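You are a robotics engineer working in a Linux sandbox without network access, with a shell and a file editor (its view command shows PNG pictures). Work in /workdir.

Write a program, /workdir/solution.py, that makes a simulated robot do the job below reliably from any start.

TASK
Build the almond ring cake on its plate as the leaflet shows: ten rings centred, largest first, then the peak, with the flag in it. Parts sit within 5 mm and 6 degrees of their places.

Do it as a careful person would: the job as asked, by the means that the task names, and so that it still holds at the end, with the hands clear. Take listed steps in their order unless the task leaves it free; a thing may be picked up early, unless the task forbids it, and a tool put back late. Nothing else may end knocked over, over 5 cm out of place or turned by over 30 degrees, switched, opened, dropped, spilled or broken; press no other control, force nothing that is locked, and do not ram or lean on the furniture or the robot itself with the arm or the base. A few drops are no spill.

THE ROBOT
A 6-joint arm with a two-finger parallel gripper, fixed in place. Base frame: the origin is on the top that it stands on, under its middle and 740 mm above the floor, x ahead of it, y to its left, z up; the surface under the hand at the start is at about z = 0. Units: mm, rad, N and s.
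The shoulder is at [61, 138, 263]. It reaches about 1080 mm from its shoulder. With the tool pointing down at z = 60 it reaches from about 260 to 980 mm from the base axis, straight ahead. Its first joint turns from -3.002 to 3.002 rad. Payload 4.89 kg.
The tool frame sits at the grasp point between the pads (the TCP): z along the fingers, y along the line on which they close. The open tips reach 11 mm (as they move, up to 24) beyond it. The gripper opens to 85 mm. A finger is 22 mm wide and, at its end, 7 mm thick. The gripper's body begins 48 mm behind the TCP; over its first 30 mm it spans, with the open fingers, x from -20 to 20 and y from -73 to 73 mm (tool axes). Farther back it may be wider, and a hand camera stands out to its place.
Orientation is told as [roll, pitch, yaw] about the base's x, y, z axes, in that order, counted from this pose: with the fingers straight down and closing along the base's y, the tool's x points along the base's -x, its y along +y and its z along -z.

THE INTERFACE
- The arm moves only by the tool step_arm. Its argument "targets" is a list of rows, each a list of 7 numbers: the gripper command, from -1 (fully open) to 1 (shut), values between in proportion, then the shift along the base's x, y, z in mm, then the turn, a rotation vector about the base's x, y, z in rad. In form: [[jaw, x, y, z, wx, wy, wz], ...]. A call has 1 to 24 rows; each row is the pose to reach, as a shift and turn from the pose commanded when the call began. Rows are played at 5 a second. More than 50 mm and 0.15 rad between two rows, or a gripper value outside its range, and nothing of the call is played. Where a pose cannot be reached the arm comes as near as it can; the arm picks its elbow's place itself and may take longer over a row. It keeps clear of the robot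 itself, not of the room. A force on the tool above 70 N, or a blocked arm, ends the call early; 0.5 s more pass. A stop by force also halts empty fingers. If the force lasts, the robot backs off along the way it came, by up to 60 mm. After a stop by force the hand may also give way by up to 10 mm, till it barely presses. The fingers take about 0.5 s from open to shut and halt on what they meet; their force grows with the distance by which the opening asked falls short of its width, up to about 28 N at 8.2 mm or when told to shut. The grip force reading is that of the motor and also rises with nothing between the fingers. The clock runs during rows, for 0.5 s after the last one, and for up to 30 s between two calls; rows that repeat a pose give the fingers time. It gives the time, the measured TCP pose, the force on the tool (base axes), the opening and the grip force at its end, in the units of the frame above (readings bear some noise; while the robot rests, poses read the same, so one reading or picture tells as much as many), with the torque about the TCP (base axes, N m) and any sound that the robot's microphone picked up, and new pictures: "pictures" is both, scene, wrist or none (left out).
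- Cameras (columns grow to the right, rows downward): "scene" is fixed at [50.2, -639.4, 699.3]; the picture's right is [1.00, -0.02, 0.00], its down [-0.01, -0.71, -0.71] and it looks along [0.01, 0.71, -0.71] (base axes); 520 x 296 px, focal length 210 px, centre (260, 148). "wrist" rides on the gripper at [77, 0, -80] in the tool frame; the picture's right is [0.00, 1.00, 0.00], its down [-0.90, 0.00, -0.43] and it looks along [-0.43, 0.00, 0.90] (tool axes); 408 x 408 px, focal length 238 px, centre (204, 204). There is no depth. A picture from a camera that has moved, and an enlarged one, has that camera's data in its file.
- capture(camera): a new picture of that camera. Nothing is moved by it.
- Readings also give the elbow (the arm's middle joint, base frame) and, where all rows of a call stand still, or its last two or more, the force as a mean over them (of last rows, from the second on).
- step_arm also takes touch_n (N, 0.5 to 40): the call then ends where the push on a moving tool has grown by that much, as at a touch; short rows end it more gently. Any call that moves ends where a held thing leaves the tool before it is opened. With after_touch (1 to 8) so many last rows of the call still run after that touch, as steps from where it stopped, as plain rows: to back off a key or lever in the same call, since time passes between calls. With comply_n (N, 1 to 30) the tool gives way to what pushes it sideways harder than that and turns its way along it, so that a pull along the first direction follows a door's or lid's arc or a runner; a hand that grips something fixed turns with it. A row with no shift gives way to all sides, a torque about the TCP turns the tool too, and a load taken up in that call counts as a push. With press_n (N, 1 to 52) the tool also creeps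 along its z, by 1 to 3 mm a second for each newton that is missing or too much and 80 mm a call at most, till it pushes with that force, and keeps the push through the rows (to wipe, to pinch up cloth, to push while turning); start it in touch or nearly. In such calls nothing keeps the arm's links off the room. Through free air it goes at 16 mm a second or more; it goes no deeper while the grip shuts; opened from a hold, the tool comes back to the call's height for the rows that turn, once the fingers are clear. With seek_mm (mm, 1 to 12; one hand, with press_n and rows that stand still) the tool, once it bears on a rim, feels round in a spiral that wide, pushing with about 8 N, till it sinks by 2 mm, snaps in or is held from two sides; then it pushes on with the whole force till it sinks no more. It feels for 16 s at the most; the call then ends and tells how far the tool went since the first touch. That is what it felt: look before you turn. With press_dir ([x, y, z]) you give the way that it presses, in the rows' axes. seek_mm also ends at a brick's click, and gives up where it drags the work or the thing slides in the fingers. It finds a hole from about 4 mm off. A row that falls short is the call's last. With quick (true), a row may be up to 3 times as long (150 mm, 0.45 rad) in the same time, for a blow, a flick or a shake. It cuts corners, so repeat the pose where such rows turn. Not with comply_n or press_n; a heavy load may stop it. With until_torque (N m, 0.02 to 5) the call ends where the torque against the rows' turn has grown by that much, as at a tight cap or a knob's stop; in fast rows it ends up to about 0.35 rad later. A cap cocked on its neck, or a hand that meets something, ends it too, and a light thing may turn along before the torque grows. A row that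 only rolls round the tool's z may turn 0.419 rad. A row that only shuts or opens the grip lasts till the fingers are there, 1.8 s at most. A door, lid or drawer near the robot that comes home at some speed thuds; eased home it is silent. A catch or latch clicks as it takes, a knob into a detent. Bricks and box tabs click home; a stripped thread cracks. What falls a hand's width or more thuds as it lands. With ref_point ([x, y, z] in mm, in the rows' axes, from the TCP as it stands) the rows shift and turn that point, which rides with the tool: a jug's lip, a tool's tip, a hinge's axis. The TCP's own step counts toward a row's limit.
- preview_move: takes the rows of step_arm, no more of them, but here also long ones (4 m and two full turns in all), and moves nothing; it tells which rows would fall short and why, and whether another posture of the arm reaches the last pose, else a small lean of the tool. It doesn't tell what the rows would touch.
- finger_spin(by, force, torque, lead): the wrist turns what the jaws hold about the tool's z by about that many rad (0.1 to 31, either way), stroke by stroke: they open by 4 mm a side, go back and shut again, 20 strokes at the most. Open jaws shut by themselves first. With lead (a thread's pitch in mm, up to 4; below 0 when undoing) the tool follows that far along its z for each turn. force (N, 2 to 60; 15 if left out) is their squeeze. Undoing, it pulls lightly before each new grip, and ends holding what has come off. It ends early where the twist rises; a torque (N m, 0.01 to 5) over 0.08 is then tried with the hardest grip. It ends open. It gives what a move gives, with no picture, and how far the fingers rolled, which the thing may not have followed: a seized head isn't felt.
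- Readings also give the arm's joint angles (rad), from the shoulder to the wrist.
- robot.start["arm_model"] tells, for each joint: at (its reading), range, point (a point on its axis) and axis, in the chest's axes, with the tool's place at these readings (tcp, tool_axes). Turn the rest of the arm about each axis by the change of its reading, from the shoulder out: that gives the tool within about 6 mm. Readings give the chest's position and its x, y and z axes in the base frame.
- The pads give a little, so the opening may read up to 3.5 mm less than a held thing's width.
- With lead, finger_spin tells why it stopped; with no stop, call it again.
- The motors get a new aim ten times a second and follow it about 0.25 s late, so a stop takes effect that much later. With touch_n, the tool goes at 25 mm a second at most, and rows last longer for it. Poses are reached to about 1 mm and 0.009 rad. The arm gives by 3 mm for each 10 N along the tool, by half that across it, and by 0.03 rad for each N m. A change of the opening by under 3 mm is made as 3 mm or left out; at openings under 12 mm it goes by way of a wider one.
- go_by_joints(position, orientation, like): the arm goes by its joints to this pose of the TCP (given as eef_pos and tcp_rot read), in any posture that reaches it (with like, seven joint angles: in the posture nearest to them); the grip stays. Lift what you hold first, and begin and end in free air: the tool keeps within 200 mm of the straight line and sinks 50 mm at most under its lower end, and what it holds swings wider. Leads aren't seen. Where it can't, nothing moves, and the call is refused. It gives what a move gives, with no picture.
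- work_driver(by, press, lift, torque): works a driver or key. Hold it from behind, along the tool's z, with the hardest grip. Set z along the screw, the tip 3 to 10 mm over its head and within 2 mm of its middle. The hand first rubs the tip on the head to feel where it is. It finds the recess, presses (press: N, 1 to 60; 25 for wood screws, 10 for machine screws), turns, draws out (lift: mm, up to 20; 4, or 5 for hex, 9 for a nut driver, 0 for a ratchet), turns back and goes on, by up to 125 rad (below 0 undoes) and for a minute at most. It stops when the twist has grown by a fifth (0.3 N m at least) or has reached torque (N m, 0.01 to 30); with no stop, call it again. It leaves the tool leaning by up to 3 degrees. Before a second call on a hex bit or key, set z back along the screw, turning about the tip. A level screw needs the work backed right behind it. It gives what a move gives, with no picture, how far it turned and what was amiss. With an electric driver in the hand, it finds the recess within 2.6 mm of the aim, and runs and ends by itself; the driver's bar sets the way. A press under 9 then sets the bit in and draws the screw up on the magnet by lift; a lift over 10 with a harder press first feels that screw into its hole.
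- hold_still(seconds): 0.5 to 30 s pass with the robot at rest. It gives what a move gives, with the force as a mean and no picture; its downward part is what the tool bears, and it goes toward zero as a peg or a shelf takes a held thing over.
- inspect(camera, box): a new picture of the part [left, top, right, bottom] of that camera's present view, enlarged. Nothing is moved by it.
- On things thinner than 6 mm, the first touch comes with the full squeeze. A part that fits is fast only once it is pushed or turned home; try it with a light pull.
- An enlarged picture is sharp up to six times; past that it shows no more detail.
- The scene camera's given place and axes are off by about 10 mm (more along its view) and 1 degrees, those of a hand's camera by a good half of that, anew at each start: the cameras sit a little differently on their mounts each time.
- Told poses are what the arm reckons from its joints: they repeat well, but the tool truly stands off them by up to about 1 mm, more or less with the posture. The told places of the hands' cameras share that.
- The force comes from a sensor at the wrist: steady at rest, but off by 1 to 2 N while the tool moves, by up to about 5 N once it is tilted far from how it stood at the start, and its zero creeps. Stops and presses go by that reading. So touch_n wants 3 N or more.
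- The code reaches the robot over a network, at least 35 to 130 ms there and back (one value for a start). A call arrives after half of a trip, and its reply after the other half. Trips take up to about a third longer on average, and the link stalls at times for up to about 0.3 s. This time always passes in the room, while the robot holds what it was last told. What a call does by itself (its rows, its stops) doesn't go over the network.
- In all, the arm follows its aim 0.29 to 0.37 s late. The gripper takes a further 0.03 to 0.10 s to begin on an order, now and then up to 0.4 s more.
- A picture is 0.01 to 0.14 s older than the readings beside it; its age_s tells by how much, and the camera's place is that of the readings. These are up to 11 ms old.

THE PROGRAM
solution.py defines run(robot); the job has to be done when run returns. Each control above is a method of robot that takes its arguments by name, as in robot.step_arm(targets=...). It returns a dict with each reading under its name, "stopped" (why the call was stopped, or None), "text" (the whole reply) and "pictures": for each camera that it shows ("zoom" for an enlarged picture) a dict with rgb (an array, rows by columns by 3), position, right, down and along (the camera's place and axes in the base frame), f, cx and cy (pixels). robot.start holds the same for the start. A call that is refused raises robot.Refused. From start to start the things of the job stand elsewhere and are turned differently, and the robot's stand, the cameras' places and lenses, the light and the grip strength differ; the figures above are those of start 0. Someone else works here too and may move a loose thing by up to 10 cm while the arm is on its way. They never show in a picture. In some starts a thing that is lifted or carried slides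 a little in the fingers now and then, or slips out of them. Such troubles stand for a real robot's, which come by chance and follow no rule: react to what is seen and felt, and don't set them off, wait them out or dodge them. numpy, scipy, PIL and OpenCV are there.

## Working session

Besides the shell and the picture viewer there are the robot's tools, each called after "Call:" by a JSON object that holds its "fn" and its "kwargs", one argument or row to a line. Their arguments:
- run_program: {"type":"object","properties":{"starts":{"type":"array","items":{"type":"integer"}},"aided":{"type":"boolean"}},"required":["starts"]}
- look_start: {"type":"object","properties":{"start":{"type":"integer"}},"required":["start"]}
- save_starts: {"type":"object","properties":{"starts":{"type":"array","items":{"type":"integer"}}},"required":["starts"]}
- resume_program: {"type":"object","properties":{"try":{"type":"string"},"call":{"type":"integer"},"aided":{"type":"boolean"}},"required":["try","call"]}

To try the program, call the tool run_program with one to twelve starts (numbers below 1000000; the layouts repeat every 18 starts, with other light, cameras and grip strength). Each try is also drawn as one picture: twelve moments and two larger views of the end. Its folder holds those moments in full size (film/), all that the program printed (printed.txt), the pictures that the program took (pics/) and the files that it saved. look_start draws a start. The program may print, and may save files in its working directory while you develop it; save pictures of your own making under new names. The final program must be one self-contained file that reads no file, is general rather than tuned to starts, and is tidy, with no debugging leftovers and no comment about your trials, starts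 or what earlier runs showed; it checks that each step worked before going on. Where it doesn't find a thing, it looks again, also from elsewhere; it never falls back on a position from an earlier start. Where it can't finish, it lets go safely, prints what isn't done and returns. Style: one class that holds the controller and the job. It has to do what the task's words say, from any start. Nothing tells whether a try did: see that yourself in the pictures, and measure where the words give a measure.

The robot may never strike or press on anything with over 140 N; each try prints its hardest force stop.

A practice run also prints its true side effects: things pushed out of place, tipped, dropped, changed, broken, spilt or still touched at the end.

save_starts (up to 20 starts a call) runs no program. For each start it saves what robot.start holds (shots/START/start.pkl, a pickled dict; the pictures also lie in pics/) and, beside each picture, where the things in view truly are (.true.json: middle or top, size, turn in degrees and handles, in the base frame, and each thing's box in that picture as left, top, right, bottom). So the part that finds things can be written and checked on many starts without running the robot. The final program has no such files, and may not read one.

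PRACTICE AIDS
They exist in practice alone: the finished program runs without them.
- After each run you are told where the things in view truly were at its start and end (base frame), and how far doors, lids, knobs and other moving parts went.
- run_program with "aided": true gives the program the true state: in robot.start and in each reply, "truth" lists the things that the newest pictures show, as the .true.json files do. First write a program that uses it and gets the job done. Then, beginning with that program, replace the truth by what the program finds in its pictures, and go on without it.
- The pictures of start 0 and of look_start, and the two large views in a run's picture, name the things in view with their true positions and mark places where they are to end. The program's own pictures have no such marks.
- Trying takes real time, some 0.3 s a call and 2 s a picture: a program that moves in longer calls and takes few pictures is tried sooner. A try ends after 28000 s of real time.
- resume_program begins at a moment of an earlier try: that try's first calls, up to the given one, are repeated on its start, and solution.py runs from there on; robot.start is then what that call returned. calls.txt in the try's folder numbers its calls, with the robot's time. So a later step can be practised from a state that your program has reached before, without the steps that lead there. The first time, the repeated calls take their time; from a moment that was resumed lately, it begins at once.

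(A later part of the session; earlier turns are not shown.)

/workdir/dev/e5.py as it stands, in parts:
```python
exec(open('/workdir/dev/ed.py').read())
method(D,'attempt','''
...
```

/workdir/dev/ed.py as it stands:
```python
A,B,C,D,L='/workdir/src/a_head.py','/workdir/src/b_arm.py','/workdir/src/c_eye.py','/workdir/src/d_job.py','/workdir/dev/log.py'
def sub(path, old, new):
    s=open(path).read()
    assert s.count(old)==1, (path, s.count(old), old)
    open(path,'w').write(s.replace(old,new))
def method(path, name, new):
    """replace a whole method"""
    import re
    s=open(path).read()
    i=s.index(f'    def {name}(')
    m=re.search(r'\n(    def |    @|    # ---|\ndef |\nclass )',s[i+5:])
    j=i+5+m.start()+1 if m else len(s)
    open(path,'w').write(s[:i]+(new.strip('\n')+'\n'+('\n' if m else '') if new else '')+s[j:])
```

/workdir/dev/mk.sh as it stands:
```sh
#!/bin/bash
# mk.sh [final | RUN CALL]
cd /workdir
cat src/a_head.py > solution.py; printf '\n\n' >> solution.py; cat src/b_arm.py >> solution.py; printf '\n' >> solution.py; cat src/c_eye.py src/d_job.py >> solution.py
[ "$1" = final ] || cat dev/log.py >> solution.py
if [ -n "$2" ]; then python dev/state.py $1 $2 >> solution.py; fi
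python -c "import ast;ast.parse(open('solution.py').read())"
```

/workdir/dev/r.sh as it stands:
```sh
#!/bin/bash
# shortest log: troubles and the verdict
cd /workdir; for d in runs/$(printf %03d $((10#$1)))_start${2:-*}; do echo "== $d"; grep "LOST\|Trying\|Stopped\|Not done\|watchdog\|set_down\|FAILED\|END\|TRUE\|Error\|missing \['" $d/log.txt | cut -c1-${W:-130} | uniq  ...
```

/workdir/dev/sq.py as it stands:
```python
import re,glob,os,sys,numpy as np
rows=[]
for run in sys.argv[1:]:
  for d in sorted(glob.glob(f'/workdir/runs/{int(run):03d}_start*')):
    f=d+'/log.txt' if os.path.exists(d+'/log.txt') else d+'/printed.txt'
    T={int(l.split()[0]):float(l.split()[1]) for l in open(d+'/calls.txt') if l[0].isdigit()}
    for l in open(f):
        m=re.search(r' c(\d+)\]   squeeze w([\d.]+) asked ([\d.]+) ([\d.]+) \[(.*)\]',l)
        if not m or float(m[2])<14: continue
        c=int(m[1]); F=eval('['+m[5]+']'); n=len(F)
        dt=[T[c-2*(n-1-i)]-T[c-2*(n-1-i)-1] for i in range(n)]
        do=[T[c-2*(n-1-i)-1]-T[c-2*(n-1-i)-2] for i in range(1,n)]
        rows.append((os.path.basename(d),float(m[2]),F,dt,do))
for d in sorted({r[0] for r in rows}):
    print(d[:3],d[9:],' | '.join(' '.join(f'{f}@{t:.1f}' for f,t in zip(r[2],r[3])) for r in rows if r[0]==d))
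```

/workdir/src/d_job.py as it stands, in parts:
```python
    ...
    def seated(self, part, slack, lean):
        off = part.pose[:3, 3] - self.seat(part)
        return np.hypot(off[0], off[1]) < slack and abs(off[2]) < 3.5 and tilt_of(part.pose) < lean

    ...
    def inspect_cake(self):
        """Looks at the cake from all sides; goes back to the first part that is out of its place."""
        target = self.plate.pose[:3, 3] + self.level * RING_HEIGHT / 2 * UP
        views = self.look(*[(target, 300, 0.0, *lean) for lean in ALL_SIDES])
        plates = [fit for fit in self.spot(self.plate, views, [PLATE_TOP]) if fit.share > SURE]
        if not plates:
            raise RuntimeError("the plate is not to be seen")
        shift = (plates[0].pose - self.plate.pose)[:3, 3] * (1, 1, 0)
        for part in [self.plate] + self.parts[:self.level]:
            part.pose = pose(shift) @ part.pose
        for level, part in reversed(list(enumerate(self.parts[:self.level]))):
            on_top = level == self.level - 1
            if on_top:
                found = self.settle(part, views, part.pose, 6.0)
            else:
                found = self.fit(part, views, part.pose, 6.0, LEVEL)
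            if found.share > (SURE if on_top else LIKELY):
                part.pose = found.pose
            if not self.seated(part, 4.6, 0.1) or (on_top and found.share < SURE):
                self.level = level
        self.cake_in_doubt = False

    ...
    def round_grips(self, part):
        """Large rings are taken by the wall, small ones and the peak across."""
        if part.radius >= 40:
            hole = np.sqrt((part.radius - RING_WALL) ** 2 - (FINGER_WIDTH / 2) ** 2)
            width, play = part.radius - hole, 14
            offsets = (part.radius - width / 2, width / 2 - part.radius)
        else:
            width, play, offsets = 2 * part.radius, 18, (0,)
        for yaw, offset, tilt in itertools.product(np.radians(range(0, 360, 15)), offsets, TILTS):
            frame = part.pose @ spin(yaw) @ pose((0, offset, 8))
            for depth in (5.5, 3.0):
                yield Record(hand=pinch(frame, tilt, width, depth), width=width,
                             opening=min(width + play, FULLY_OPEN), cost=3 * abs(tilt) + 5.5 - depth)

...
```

```bash
cd /workdir; cat > dev/e1.py <<'E'
exec(open('/workdir/dev/ed.py').read())
sub(D,'if part.radius >= 40:','if part.radius >= 35:')
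sub(D,'''            if not self.seated(part, 4.6, 0.1) or''','''            if not self.seated(part, slack, 0.1) or''')
sub(D,'''        for level, part in reversed(list(enumerate(self.parts[:self.level]))):''','''        slack = 4.6 if self.level == len(self.parts) else 3.9
        for level, part in reversed(list(enumerate(self.parts[:self.level]))):''')
E
python dev/e1.py; dev/mk.sh
```

```text
(no output)
```

Call:
{"fn": "run_program", "kwargs": {
  "starts": [542,578,579,580,581,586,587,589,591,592],
  "aided": true
}}

```text
start 542: the program ran to its end; ended at 812 s after 389 calls; force stops 0; side effects: none; picture: runs/068_start542/film.png
truly, at the start (base frame, mm): footed cake plate middle [600.0, 50.0, 15.0], turned 126.0 degrees; almond ring middle [403.0, -399.0, 14.0], turned 118.0 degrees; almond ring middle [972.0, 195.0, 16.0], turned 44.0 degrees; almond ring middle [322.0, -194.0, 16.0], turned 45.0 degrees; almond ring middle [583.0, -209.0, 16.0], turned 45.0 degrees; almond ring middle [883.0, 76.0, 16.0], turned -141.0 degrees; almond ring middle [872.0, 333.0, 16.0], turned -125.0 degrees; almond ring middle [816.0, 174.0, 16.0], turned -134.0 degrees; almond ring middle [467.0, -148.0, 16.0], turned 45.0 degrees; almond ring middle [424.0, -65.0, 16.0], turned 30.0 degrees; almond ring middle [754.0, 125.0, 16.0], turned 44.0 degrees; almond peak middle [781.0, 271.0, 21.0], turned -39.0 degrees; cake flag middle [1002.0, 302.0, 7.0], turned 107.0 degrees; ring cake leaflet middle [410.0, 208.0, 133.0], turned 42.0 degrees; right cooling board middle [846.0, 208.0, 14.0], turned 44.0 degrees
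truly, at the end (base frame, mm): footed cake plate middle [600.0, 50.0, 15.0], turned 126.0 degrees; almond ring middle [600.0, 50.0, 38.0], turned 148.0 degrees; almond ring middle [601.0, 49.0, 54.0], turned -46.0 degrees; almond ring middle [601.0, 49.0, 70.0], turned 65.0 degrees; almond ring middle [600.0, 49.0, 86.0], turned 66.0 degrees; almond ring middle [601.0, 49.0, 102.0], turned -151.0 degrees; almond ring middle [600.0, 49.0, 118.0], turned -145.0 degrees; almond ring middle [601.0, 49.0, 134.0], turned -144.0 degrees; almond ring middle [600.0, 48.0, 150.0], turned 74.0 degrees; almond ring middle [600.0, 49.0, 166.0], turned 50.0 degrees; almond ring middle [601.0, 50.0, 182.0], turned 45.0 degrees; almond peak middle [601.0, 50.0, 203.0], turned -59.0 degrees; cake flag middle [595.0, 37.0, 229.0], turned -117.0 degrees; ring cake leaflet middle [413.0, 208.0, 133.0], turned 43.0 degrees

start 578: the program ran to its end; ended at 825 s after 389 calls; force stops 0; side effects: none; picture: runs/068_start578/film.png
truly, at the start (base frame, mm): footed cake plate middle [600.0, 50.0, 15.0], turned 126.0 degrees; almond ring middle [403.0, -399.0, 14.0], turned 118.0 degrees; almond ring middle [972.0, 196.0, 16.0], turned 44.0 degrees; almond ring middle [322.0, -194.0, 16.0], turned 45.0 degrees; almond ring middle [583.0, -208.0, 16.0], turned 45.0 degrees; almond ring middle [883.0, 77.0, 16.0], turned -141.0 degrees; almond ring middle [872.0, 333.0, 16.0], turned -125.0 degrees; almond ring middle [816.0, 175.0, 16.0], turned -134.0 degrees; almond ring middle [467.0, -148.0, 16.0], turned 45.0 degrees; almond ring middle [424.0, -65.0, 16.0], turned 30.0 degrees; almond ring middle [754.0, 125.0, 16.0], turned 44.0 degrees; almond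 peak middle [780.0, 272.0, 21.0], turned -39.0 degrees; cake flag middle [1002.0, 303.0, 7.0], turned 107.0 degrees; ring cake leaflet middle [410.0, 208.0, 133.0], turned 42.0 degrees; blue t-shirt middle [623.0, 658.0, 37.0], its own corners (two of the hem, then the upper outer ends) [[665.0, 678.0, 5.0], [630.0, 636.0, 5.0], [567.0, 574.0, 5.0], [619.0, 726.0, 5.0]], the middle of its top edge [601.0, 638.0, 61.0], 19% lying open; washing basin middle [625.0, 648.0, 43.0], turned 45.0 degrees
truly, at the end (base frame, mm): footed cake plate middle [600.0, 50.0, 15.0], turned 126.0 degrees; almond ring middle [601.0, 50.0, 38.0], turned 170.0 degrees; almond ring middle [600.0, 50.0, 54.0], turned 44.0 degrees; almond ring middle [601.0, 50.0, 70.0], turned 85.0 degrees; almond ring middle [601.0, 50.0, 86.0], turned 66.0 degrees; almond ring middle [602.0, 49.0, 102.0], turned -170.0 degrees; almond ring middle [601.0, 50.0, 118.0], turned -156.0 degrees; almond ring middle [600.0, 50.0, 134.0], turned -144.0 degrees; almond ring middle [600.0, 49.0, 150.0], turned 75.0 degrees; almond ring middle [599.0, 50.0, 166.0], turned 50.0 degrees; almond ring middle [600.0, 49.0, 182.0], turned 45.0 degrees; almond peak middle [601.0, 50.0, 203.0], turned -58.0 degrees; cake flag middle [589.0, 44.0, 229.0], turned -154.0 degrees; ring cake leaflet middle [411.0, 210.0, 133.0], turned 42.0 degrees

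start 579: the program ran to its end; ended at 758 s after 374 calls; force stops 0; side effects: none; picture: runs/068_start579/film.png
truly, at the start (base frame, mm): footed cake plate middle [557.0, 6.0, 15.0], turned 39.0 degrees; almond ring middle [368.0, -384.0, 16.0], turned 92.0 degrees; almond ring middle [935.0, 194.0, 16.0], turned -161.0 degrees; almond ring middle [185.0, -277.0, 14.0], turned -61.0 degrees; almond ring middle [541.0, -278.0, 16.0], turned -80.0 degrees; almond ring middle [834.0, 33.0, 16.0], turned -107.0 degrees; almond ring middle [827.0, 307.0, 16.0], turned 40.0 degrees; almond ring middle [780.0, 168.0, 16.0], turned 40.0 degrees; almond ring middle [408.0, -188.0, 16.0], turned 45.0 degrees; almond ring middle [362.0, -70.0, 16.0], turned 59.0 degrees; almond ring middle [720.0, 102.0, 16.0], turned 50.0 degrees; almond peak middle [696.0, 202.0, 21.0], turned -54.0 degrees; cake flag middle [699.0, 121.0, 22.0], turned -14.0 degrees; ring cake leaflet middle [385.0, 199.0, 133.0], turned 50.0 degrees; right cooling board middle [822.0, 157.0, 14.0], turned 40.0 degrees
truly, at the end (base frame, mm): footed cake plate middle [557.0, 6.0, 15.0], turned 39.0 degrees; almond ring middle [558.0, 7.0, 38.0], turned 142.0 degrees; almond ring middle [558.0, 8.0, 54.0], turned 120.0 degrees; almond ring middle [557.0, 6.0, 70.0], turned -31.0 degrees; almond ring middle [557.0, 7.0, 86.0], turned -59.0 degrees; almond ring middle [558.0, 7.0, 102.0], turned -107.0 degrees; almond ring middle [558.0, 7.0, 118.0], turned 21.0 degrees; almond ring middle [557.0, 7.0, 134.0], turned 30.0 degrees; almond ring middle [558.0, 8.0, 150.0], turned 65.0 degrees; almond ring middle [557.0, 8.0, 166.0], turned 89.0 degrees; almond ring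 middle [556.0, 8.0, 182.0], turned 40.0 degrees; almond peak middle [556.0, 7.0, 202.0], turned -64.0 degrees; cake flag middle [565.0, 18.0, 229.0], turned 50.0 degrees; ring cake leaflet middle [385.0, 198.0, 133.0], turned 50.0 degrees

start 580: the program ran to its end; ended at 794 s after 365 calls; force stops 0; side effects: none; picture: runs/068_start580/film.png
truly, at the start (base frame, mm): footed cake plate middle [563.0, 4.0, 15.0], turned 45.0 degrees; almond ring middle [424.0, -357.0, 16.0], turned 45.0 degrees; almond ring middle [967.0, 173.0, 16.0], turned -115.0 degrees; almond ring middle [205.0, -268.0, 14.0], turned 175.0 degrees; almond ring middle [595.0, -252.0, 16.0], turned -97.0 degrees; almond ring middle [833.0, 35.0, 16.0], turned -71.0 degrees; almond ring middle [785.0, 332.0, 16.0], turned 33.0 degrees; almond ring middle [774.0, 173.0, 16.0], turned 45.0 degrees; almond ring middle [467.0, -139.0, 16.0], turned -50.0 degrees; almond ring middle [342.0, -124.0, 16.0], turned -84.0 degrees; almond ring middle [727.0, 81.0, 16.0], turned 45.0 degrees; almond peak middle [721.0, 245.0, 21.0], turned 141.0 degrees; cake flag middle [693.0, 140.0, 12.0], turned 127.0 degrees; ring cake leaflet middle [361.0, 177.0, 133.0], turned 50.0 degrees
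truly, at the end (base frame, mm): footed cake plate middle [563.0, 4.0, 15.0], turned 45.0 degrees; almond ring middle [564.0, 4.0, 38.0], turned 75.0 degrees; almond ring middle [564.0, 4.0, 54.0], turned 165.0 degrees; almond ring middle [564.0, 3.0, 70.0], turned -156.0 degrees; almond ring middle [564.0, 3.0, 86.0], turned -78.0 degrees; almond ring middle [562.0, 5.0, 102.0], turned -81.0 degrees; almond ring middle [564.0, 4.0, 118.0], turned 13.0 degrees; almond ring middle [563.0, 4.0, 134.0], turned 35.0 degrees; almond ring middle [563.0, 3.0, 150.0], turned -28.0 degrees; almond ring middle [563.0, 3.0, 166.0], turned -53.0 degrees; almond ring middle [563.0, 3.0, 182.0], turned 35.0 degrees; almond peak middle [564.0, 5.0, 203.0], turned 111.0 degrees; cake flag middle [554.0, -5.0, 229.0], turned -132.0 degrees; ring cake leaflet middle [362.0, 177.0, 133.0], turned 50.0 degrees

start 581: the program ran to its end; ended at 741 s after 362 calls; force stops 0; side effects: none; picture: runs/068_start581/film.png
truly, at the start (base frame, mm): footed cake plate middle [557.0, 18.0, 15.0], turned 40.0 degrees; almond ring middle [370.0, -410.0, 16.0], turned 25.0 degrees; almond ring middle [976.0, 129.0, 16.0], turned 166.0 degrees; almond ring middle [212.0, -265.0, 15.0], turned 163.0 degrees; almond ring middle [577.0, -248.0, 16.0], turned -149.0 degrees; almond ring middle [825.0, 19.0, 16.0], turned 45.0 degrees; almond ring middle [855.0, 276.0, 16.0], turned -146.0 degrees; almond ring middle [774.0, 173.0, 16.0], turned 45.0 degrees; almond ring middle [468.0, -147.0, 16.0], turned -108.0 degrees; almond ring middle [345.0, -123.0, 16.0], turned -150.0 degrees; almond ring middle [727.0, 81.0, 16.0], turned 45.0 degrees; almond peak middle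 [728.0, 240.0, 21.0], turned -91.0 degrees; cake flag middle [690.0, 117.0, 12.0], turned -69.0 degrees; ring cake leaflet middle [387.0, 208.0, 133.0], turned 41.0 degrees; right cooling board middle [817.0, 166.0, 14.0], turned 45.0 degrees
truly, at the end (base frame, mm): footed cake plate middle [557.0, 18.0, 15.0], turned 40.0 degrees; almond ring middle [556.0, 18.0, 38.0], turned 75.0 degrees; almond ring middle [557.0, 17.0, 54.0], turned 166.0 degrees; almond ring middle [556.0, 18.0, 70.0], turned -167.0 degrees; almond ring middle [555.0, 18.0, 86.0], turned -128.0 degrees; almond ring middle [557.0, 17.0, 102.0], turned 45.0 degrees; almond ring middle [557.0, 18.0, 118.0], turned -166.0 degrees; almond ring middle [556.0, 18.0, 134.0], turned 35.0 degrees; almond ring middle [556.0, 17.0, 150.0], turned -77.0 degrees; almond ring middle [556.0, 18.0, 166.0], turned -120.0 degrees; almond ring middle [556.0, 18.0, 182.0], turned 45.0 degrees; almond peak middle [556.0, 18.0, 203.0], turned -110.0 degrees; cake flag middle [545.0, 10.0, 229.0], turned -143.0 degrees; ring cake leaflet middle [387.0, 206.0, 133.0], turned 42.0 degrees

start 586: the program ran to its end; ended at 723 s after 349 calls; force stops 0; side effects: none; picture: runs/068_start586/film.png
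truly, at the start (base frame, mm): footed cake plate middle [561.0, 34.0, 15.0], turned 47.0 degrees; almond ring middle [358.0, -427.0, 15.0], turned -25.0 degrees; almond ring middle [937.0, 187.0, 16.0], turned 135.0 degrees; almond ring middle [219.0, -261.0, 16.0], turned 176.0 degrees; almond ring middle [563.0, -318.0, 16.0], turned 25.0 degrees; almond ring middle [823.0, 45.0, 16.0], turned -107.0 degrees; almond ring middle [818.0, 296.0, 16.0], turned -156.0 degrees; almond ring middle [774.0, 173.0, 16.0], turned 45.0 degrees; almond ring middle [443.0, -242.0, 16.0], turned -61.0 degrees; almond ring middle [357.0, -129.0, 16.0], turned 142.0 degrees; almond ring middle [684.0, 120.0, 16.0], turned 29.0 degrees; almond peak middle [719.0, 228.0, 21.0], turned 100.0 degrees; cake flag middle [661.0, 187.0, 42.0], turned 45.0 degrees; ring cake leaflet middle [372.0, 160.0, 133.0], turned 42.0 degrees; right cooling board middle [817.0, 166.0, 14.0], turned 45.0 degrees
truly, at the end (base frame, mm): footed cake plate middle [561.0, 34.0, 15.0], turned 47.0 degrees; almond ring middle [561.0, 34.0, 38.0], turned 16.0 degrees; almond ring middle [561.0, 35.0, 54.0], turned 75.0 degrees; almond ring middle [562.0, 33.0, 70.0], turned -152.0 degrees; almond ring middle [562.0, 34.0, 86.0], turned 45.0 degrees; almond ring middle [561.0, 34.0, 102.0], turned -107.0 degrees; almond ring middle [561.0, 34.0, 118.0], turned -175.0 degrees; almond ring middle [561.0, 34.0, 134.0], turned 35.0 degrees; almond ring middle [562.0, 35.0, 150.0], turned -41.0 degrees; almond ring middle [562.0, 34.0, 166.0], turned 161.0 degrees; almond ring middle [560.0, 35.0, 182.0], turned 10.0 degrees; almond peak middle [560.0, 34.0, 202.0], turned 82.0 degrees; cake flag middle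 [574.0, 31.0, 229.0], turned -11.0 degrees; ring cake leaflet middle [375.0, 162.0, 133.0], turned 43.0 degrees

start 587: the program ran to its end; ended at 816 s after 391 calls; force stops 0; side effects: none; picture: runs/068_start587/film.png
truly, at the start (base frame, mm): footed cake plate middle [601.0, 49.0, 15.0], turned 45.0 degrees; almond ring middle [414.0, -372.0, 16.0], turned -43.0 degrees; almond ring middle [964.0, 202.0, 16.0], turned 46.0 degrees; almond ring middle [323.0, -192.0, 16.0], turned 43.0 degrees; almond ring middle [621.0, -252.0, 16.0], turned 174.0 degrees; almond ring middle [871.0, 56.0, 16.0], turned 131.0 degrees; almond ring middle [826.0, 379.0, 16.0], turned 137.0 degrees; almond ring middle [894.0, 302.0, 16.0], turned -47.0 degrees; almond ring middle [449.0, -141.0, 16.0], turned 97.0 degrees; almond ring middle [433.0, 1.0, 16.0], turned -40.0 degrees; almond ring middle [704.0, 184.0, 16.0], turned -16.0 degrees; almond peak middle [791.0, 281.0, 21.0], turned -65.0 degrees; cake flag middle [639.0, 227.0, 12.0], turned 155.0 degrees; ring cake leaflet middle [373.0, 191.0, 133.0], turned 48.0 degrees; right cooling board middle [838.0, 210.0, 14.0], turned 46.0 degrees
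truly, at the end (base frame, mm): footed cake plate middle [601.0, 49.0, 15.0], turned 45.0 degrees; almond ring middle [601.0, 49.0, 38.0], turned 7.0 degrees; almond ring middle [601.0, 50.0, 54.0], turned -44.0 degrees; almond ring middle [600.0, 50.0, 70.0], turned 83.0 degrees; almond ring middle [602.0, 49.0, 86.0], turned -165.0 degrees; almond ring middle [601.0, 50.0, 102.0], turned 120.0 degrees; almond ring middle [601.0, 49.0, 118.0], turned 116.0 degrees; almond ring middle [601.0, 49.0, 134.0], turned -108.0 degrees; almond ring middle [601.0, 49.0, 150.0], turned 127.0 degrees; almond ring middle [601.0, 50.0, 166.0], turned -39.0 degrees; almond ring middle [601.0, 49.0, 182.0], turned -26.0 degrees; almond peak middle [600.0, 50.0, 203.0], turned -87.0 degrees; cake flag middle [589.0, 42.0, 229.0], turned -148.0 degrees; ring cake leaflet middle [373.0, 191.0, 133.0], turned 47.0 degrees

start 589: the program ran to its end; ended at 1076 s after 508 calls; force stops 0; side effects: none; picture: runs/068_start589/film.png
truly, at the start (base frame, mm): footed cake plate middle [548.0, 12.0, 15.0], turned 46.0 degrees; almond ring middle [360.0, -384.0, 16.0], turned 42.0 degrees; almond ring middle [969.0, 153.0, 16.0], turned -6.0 degrees; almond ring middle [286.0, -230.0, 16.0], turned 45.0 degrees; almond ring middle [579.0, -227.0, 16.0], turned -111.0 degrees; almond ring middle [807.0, 37.0, 16.0], turned 113.0 degrees; almond ring middle [788.0, 331.0, 16.0], turned 87.0 degrees; almond ring middle [774.0, 173.0, 16.0], turned 45.0 degrees; almond ring middle [437.0, -260.0, 16.0], turned 40.0 degrees; almond ring middle [371.0, -99.0, 16.0], turned 143.0 degrees; almond ring middle [714.0, 99.0, 16.0], turned 65.0 degrees; almond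 peak middle [711.0, 251.0, 21.0], turned 45.0 degrees; cake flag middle [919.0, 315.0, 6.0], turned 132.0 degrees; ring cake leaflet middle [337.0, 158.0, 133.0], turned 51.0 degrees; right cooling board middle [817.0, 166.0, 14.0], turned 45.0 degrees
truly, at the end (base frame, mm): footed cake plate middle [548.0, 12.0, 15.0], turned 46.0 degrees; almond ring middle [548.0, 13.0, 38.0], turned 108.0 degrees; almond ring middle [549.0, 13.0, 54.0], turned -105.0 degrees; almond ring middle [547.0, 13.0, 70.0], turned 73.0 degrees; almond ring middle [549.0, 13.0, 86.0], turned -90.0 degrees; almond ring middle [548.0, 13.0, 102.0], turned 102.0 degrees; almond ring middle [549.0, 13.0, 118.0], turned 67.0 degrees; almond ring middle [548.0, 13.0, 134.0], turned 35.0 degrees; almond ring middle [548.0, 13.0, 150.0], turned 73.0 degrees; almond ring middle [548.0, 13.0, 166.0], turned 168.0 degrees; almond ring middle [548.0, 13.0, 182.0], turned 53.0 degrees; almond peak middle [549.0, 14.0, 203.0], turned 13.0 degrees; cake flag middle [536.0, 8.0, 229.0], turned -155.0 degrees; ring cake leaflet middle [339.0, 155.0, 133.0], turned 52.0 degrees

start 591: the program ran to its end; ended at 778 s after 375 calls; force stops 0; side effects: none; picture: runs/068_start591/film.png
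truly, at the start (base frame, mm): footed cake plate middle [563.0, 21.0, 15.0], turned 38.0 degrees; almond ring middle [457.0, -401.0, 16.0], turned -152.0 degrees; almond ring middle [943.0, 156.0, 16.0], turned 45.0 degrees; almond ring middle [197.0, -285.0, 14.0], turned -73.0 degrees; almond ring middle [544.0, -255.0, 16.0], turned 46.0 degrees; almond ring middle [825.0, 19.0, 16.0], turned 45.0 degrees; almond ring middle [810.0, 327.0, 16.0], turned 88.0 degrees; almond ring middle [774.0, 173.0, 16.0], turned 45.0 degrees; almond ring middle [402.0, -185.0, 16.0], turned -120.0 degrees; almond ring middle [345.0, -89.0, 16.0], turned -117.0 degrees; almond ring middle [694.0, 116.0, 16.0], turned -86.0 degrees; almond peak middle [711.0, 251.0, 21.0], turned 45.0 degrees; cake flag middle [911.0, 48.0, 12.0], turned 123.0 degrees; ring cake leaflet middle [365.0, 167.0, 133.0], turned 42.0 degrees; right cooling board middle [817.0, 166.0, 14.0], turned 45.0 degrees
truly, at the end (base frame, mm): footed cake plate middle [563.0, 21.0, 15.0], turned 38.0 degrees; almond ring middle [562.0, 22.0, 38.0], turned -121.0 degrees; almond ring middle [561.0, 22.0, 54.0], turned 26.0 degrees; almond ring middle [563.0, 22.0, 70.0], turned -45.0 degrees; almond ring middle [562.0, 21.0, 86.0], turned 66.0 degrees; almond ring middle [562.0, 22.0, 102.0], turned 43.0 degrees; almond ring middle [563.0, 22.0, 118.0], turned 68.0 degrees; almond ring middle [563.0, 22.0, 134.0], turned 35.0 degrees; almond ring middle [563.0, 22.0, 150.0], turned -100.0 degrees; almond ring middle [563.0, 21.0, 166.0], turned -87.0 degrees; almond ring middle [563.0, 21.0, 182.0], turned -86.0 degrees; almond peak middle [563.0, 22.0, 203.0], turned 25.0 degrees; cake flag middle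 [551.0, 14.0, 229.0], turned -147.0 degrees; ring cake leaflet middle [368.0, 165.0, 133.0], turned 43.0 degrees

start 592: the program ran to its end; ended at 757 s after 362 calls; force stops 0; side effects: none; picture: runs/068_start592/film.png
truly, at the start (base frame, mm): footed cake plate middle [601.0, -40.0, 15.0], turned -132.0 degrees; almond ring middle [397.0, -367.0, 16.0], turned 42.0 degrees; almond ring middle [957.0, 145.0, 16.0], turned -130.0 degrees; almond ring middle [194.0, -250.0, 15.0], turned 70.0 degrees; almond ring middle [528.0, -261.0, 16.0], turned 42.0 degrees; almond ring middle [825.0, 19.0, 16.0], turned 45.0 degrees; almond ring middle [812.0, 330.0, 16.0], turned -114.0 degrees; almond ring middle [787.0, 162.0, 16.0], turned 116.0 degrees; almond ring middle [415.0, -194.0, 16.0], turned 42.0 degrees; almond ring middle [389.0, -111.0, 16.0], turned -140.0 degrees; almond ring middle [942.0, 309.0, 8.0], turned 11.0 degrees; almond peak middle [865.0, 217.0, 21.0], turned 88.0 degrees; cake flag middle [706.0, 118.0, 12.0], turned 136.0 degrees; ring cake leaflet middle [401.0, 195.0, 133.0], turned 47.0 degrees; right cooling board middle [817.0, 166.0, 14.0], turned 45.0 degrees; left cooling board middle [394.0, -246.0, 4.0], turned 42.0 degrees
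truly, at the end (base frame, mm): footed cake plate middle [601.0, -40.0, 15.0], turned -132.0 degrees; almond ring middle [600.0, -40.0, 38.0], turned 82.0 degrees; almond ring middle [600.0, -40.0, 54.0], turned 150.0 degrees; almond ring middle [600.0, -40.0, 70.0], turned 109.0 degrees; almond ring middle [600.0, -41.0, 86.0], turned 62.0 degrees; almond ring middle [602.0, -40.0, 102.0], turned 34.0 degrees; almond ring middle [600.0, -40.0, 118.0], turned -135.0 degrees; almond ring middle [600.0, -40.0, 134.0], turned 97.0 degrees; almond ring middle [601.0, -40.0, 150.0], turned 62.0 degrees; almond ring middle [601.0, -40.0, 166.0], turned -119.0 degrees; almond ring middle [603.0, -41.0, 182.0], turned -18.0 degrees; almond peak middle [600.0, -40.0, 203.0], turned 80.0 degrees; cake flag middle [609.0, -50.0, 229.0], turned -50.0 degrees; ring cake leaflet middle [401.0, 194.0, 133.0], turned 45.0 degrees
```

```bash
cd /workdir && dev/r.sh 68 2>&1 | tail -120
```

```text
== runs/068_start542
Trying again: the 130 mm ring has slid in the fingers.
Trying again: the 50 mm ring has slid in the fingers.
[812s p137 c388] END level 12 cpu 32
TRUE off/z/tilt 0/0/0 1/0/0 1/0/0 1/0/0 1/0/0 1/0/0 1/0/0 2/0/0 1/0/0 1/0/0 1/0/0 2/0/0
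== runs/068_start578
Trying again: something is in the way of the fingers at the flag.
[825s p136 c388] END level 12 cpu 31
TRUE off/z/tilt 1/0/0 0/0/0 1/0/0 1/0/0 2/0/0 1/0/0 0/0/0 1/0/0 1/0/0 1/0/0 1/0/0 2/0/0
== runs/068_start579
[144s p22 c64]   LOST 140 mm ring [309.5, -400.2, 65.4] stopped in row 6: the held thing left the tool; the commanded pose is now 
Trying again: the 140 mm ring slipped out of the fingers.
Trying again: the 140 mm ring has slid in the fingers.
[546s p99 c275]   LOST flag [693.0, 150.5, 68.8] stopped in row 6: the held thing left the tool; the commanded pose is now the mea
Trying again: the flag slipped out of the fingers.
[758s p132 c373] END level 12 cpu 31
TRUE off/z/tilt 1/0/0 2/0/0 0/0/0 1/0/0 1/0/0 1/0/0 1/0/0 2/0/0 2/0/0 2/0/0 1/-0/0 2/0/0
== runs/068_start580
[794s p128 c364] END level 12 cpu 31
TRUE off/z/tilt 1/0/0 1/0/0 1/0/0 1/0/0 1/0/0 1/0/0 0/0/0 1/0/0 1/0/0 1/0/0 1/0/0 2/0/0
== runs/068_start581
[741s p128 c361] END level 12 cpu 29
TRUE off/z/tilt 1/0/0 1/0/0 1/0/0 2/0/0 1/0/0 0/0/0 1/0/0 1/0/0 1/0/0 1/0/0 1/0/0 1/0/0
== runs/068_start586
[723s p125 c348] END level 12 cpu 30
TRUE off/z/tilt 0/0/0 1/0/0 1/0/0 1/0/0 0/0/0 0/0/0 0/0/0 1/0/0 1/0/0 1/0/0 1/-0/0 1/0/0
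== runs/068_start587
Trying again: the 120 mm ring has moved.
[816s p138 c390] END level 12 cpu 34
TRUE off/z/tilt 0/0/0 1/0/0 1/0/0 1/0/0 1/0/0 0/0/0 0/0/0 0/0/0 1/0/0 0/0/0 1/0/0 1/0/0
== runs/068_start589
Trying again: the 100 mm ring has slid in the fingers.
Trying again: the 70 mm ring has slid in the fingers.
[1075s p180 c507] END level 12 cpu 40
TRUE off/z/tilt 1/0/0 1/0/0 1/0/0 1/0/0 1/0/0 1/0/0 1/0/0 1/0/0 1/0/0 1/0/0 2/0/0 2/0/0
== runs/068_start591
Trying again: the 130 mm ring has moved.
[778s p133 c374] END level 12 cpu 32
TRUE off/z/tilt 1/0/0 2/0/0 1/0/0 1/0/0 1/0/0 1/0/0 1/0/0 1/0/0 0/0/0 0/0/0 1/0/0 1/0/0
== runs/068_start592
[757s p128 c361] END level 12 cpu 30
TRUE off/z/tilt 1/0/0 1/0/0 1/0/0 1/0/0 1/0/0 1/0/0 1/0/0 0/0/0 0/0/0 2/0/0 1/0/0 2/0/0
```

```bash
cd /workdir && python dev/sq.py 68 2>&1 | tail -60; cat dev/mk.sh; wc -l src/*.py
```

```text
068 542 18.3@1.3 | 10.3@1.3 | 5.2@1.3 | 13.1@1.3 | 5.4@1.3 | 10.1@1.3 | 6.8@1.3 | 5.3@1.4 | 7.5@1.6 | 8.4@1.4 | 12.6@1.4
068 578 6.5@1.4 | 10.6@1.4 | 5.6@1.4 | 10.1@1.4 | 8.1@1.4 | 8.3@1.3 | 8.2@1.3 | 5.7@1.4 | 8.6@2.1 | 6.8@1.4 | 9.5@2.1
068 579 15.9@1.2 | 12.8@1.2 | 13.4@1.3 | 12.3@1.7 | 10.0@1.2 | 6.0@1.2 | 9.5@1.3 | 7.7@1.3 | 4.2@1.3 9.0@1.3 | 11.0@1.8 | 13.8@1.8 | 10.4@1.2
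068 580 14.7@1.3 | 9.7@1.4 | 9.6@1.3 | 10.0@1.5 | 9.3@1.4 | 7.9@1.4 | 7.7@1.4 | 6.7@1.5 | 14.4@2.0 | 8.7@1.6 | 9.7@2.0
068 581 11.8@1.2 | 11.5@1.3 | 11.4@1.3 | 10.9@1.3 | 8.9@1.2 | 9.2@1.2 | 8.1@1.3 | 5.9@1.3 | 14.4@1.9 | 8.6@1.3 | 12.7@1.3
068 586 11.4@1.2 | 11.3@1.2 | 9.4@1.2 | 9.0@1.2 | 7.2@1.3 | 9.2@1.2 | 7.2@1.2 | 9.3@1.3 | 10.9@1.8 | 9.2@1.3 | 9.4@1.3
068 587 13.5@1.3 | 6.8@1.3 | 13.6@1.3 | 7.7@1.3 | 9.6@1.3 | 6.8@1.3 | 10.2@1.3 | 8.5@1.3 | 14.7@1.9 | 12.2@1.9 | 15.2@1.9
068 589 13.8@1.3 | 14.4@1.3 | 13.5@1.4 | 13.2@1.3 | 14.3@1.3 | 13.6@1.3 | 10.1@1.3 | 16.4@1.3 | 7.6@1.3 | 10.2@1.3 | 7.0@1.3 | 9.9@1.3 | 7.8@1.4 | 8.9@1.5 | 12.1@2.0 | 8.7@1.3 | 15.1@1.4
068 591 8.2@1.2 | 5.7@1.3 | 6.7@1.3 | 8.5@1.3 | 8.9@1.3 | 8.4@1.2 | 8.0@1.3 | 7.6@1.3 | 11.9@1.9 | 11.8@1.9 | 12.8@1.3
068 592 11.2@1.3 | 8.3@1.4 | 10.7@1.4 | 8.4@1.4 | 9.1@1.3 | 7.9@1.3 | 8.4@1.3 | 6.1@1.5 | 12.5@1.9 | 10.5@1.9 | 9.5@1.3
#!/bin/bash
# mk.sh [final | RUN CALL]
cd /workdir
cat src/a_head.py > solution.py; printf '\n\n' >> solution.py; cat src/b_arm.py >> solution.py; printf '\n' >> solution.py; cat src/c_eye.py src/d_job.py >> solution.py
[ "$1" = final ] || cat dev/log.py >> solution.py
if [ -n "$2" ]; then python dev/state.py $1 $2 >> solution.py; fi
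python -c "import ast;ast.parse(open('solution.py').read())"
  351 src/a_head.py
  235 src/b_arm.py
  387 src/c_eye.py
  618 src/d_job.py
 1591 total
```

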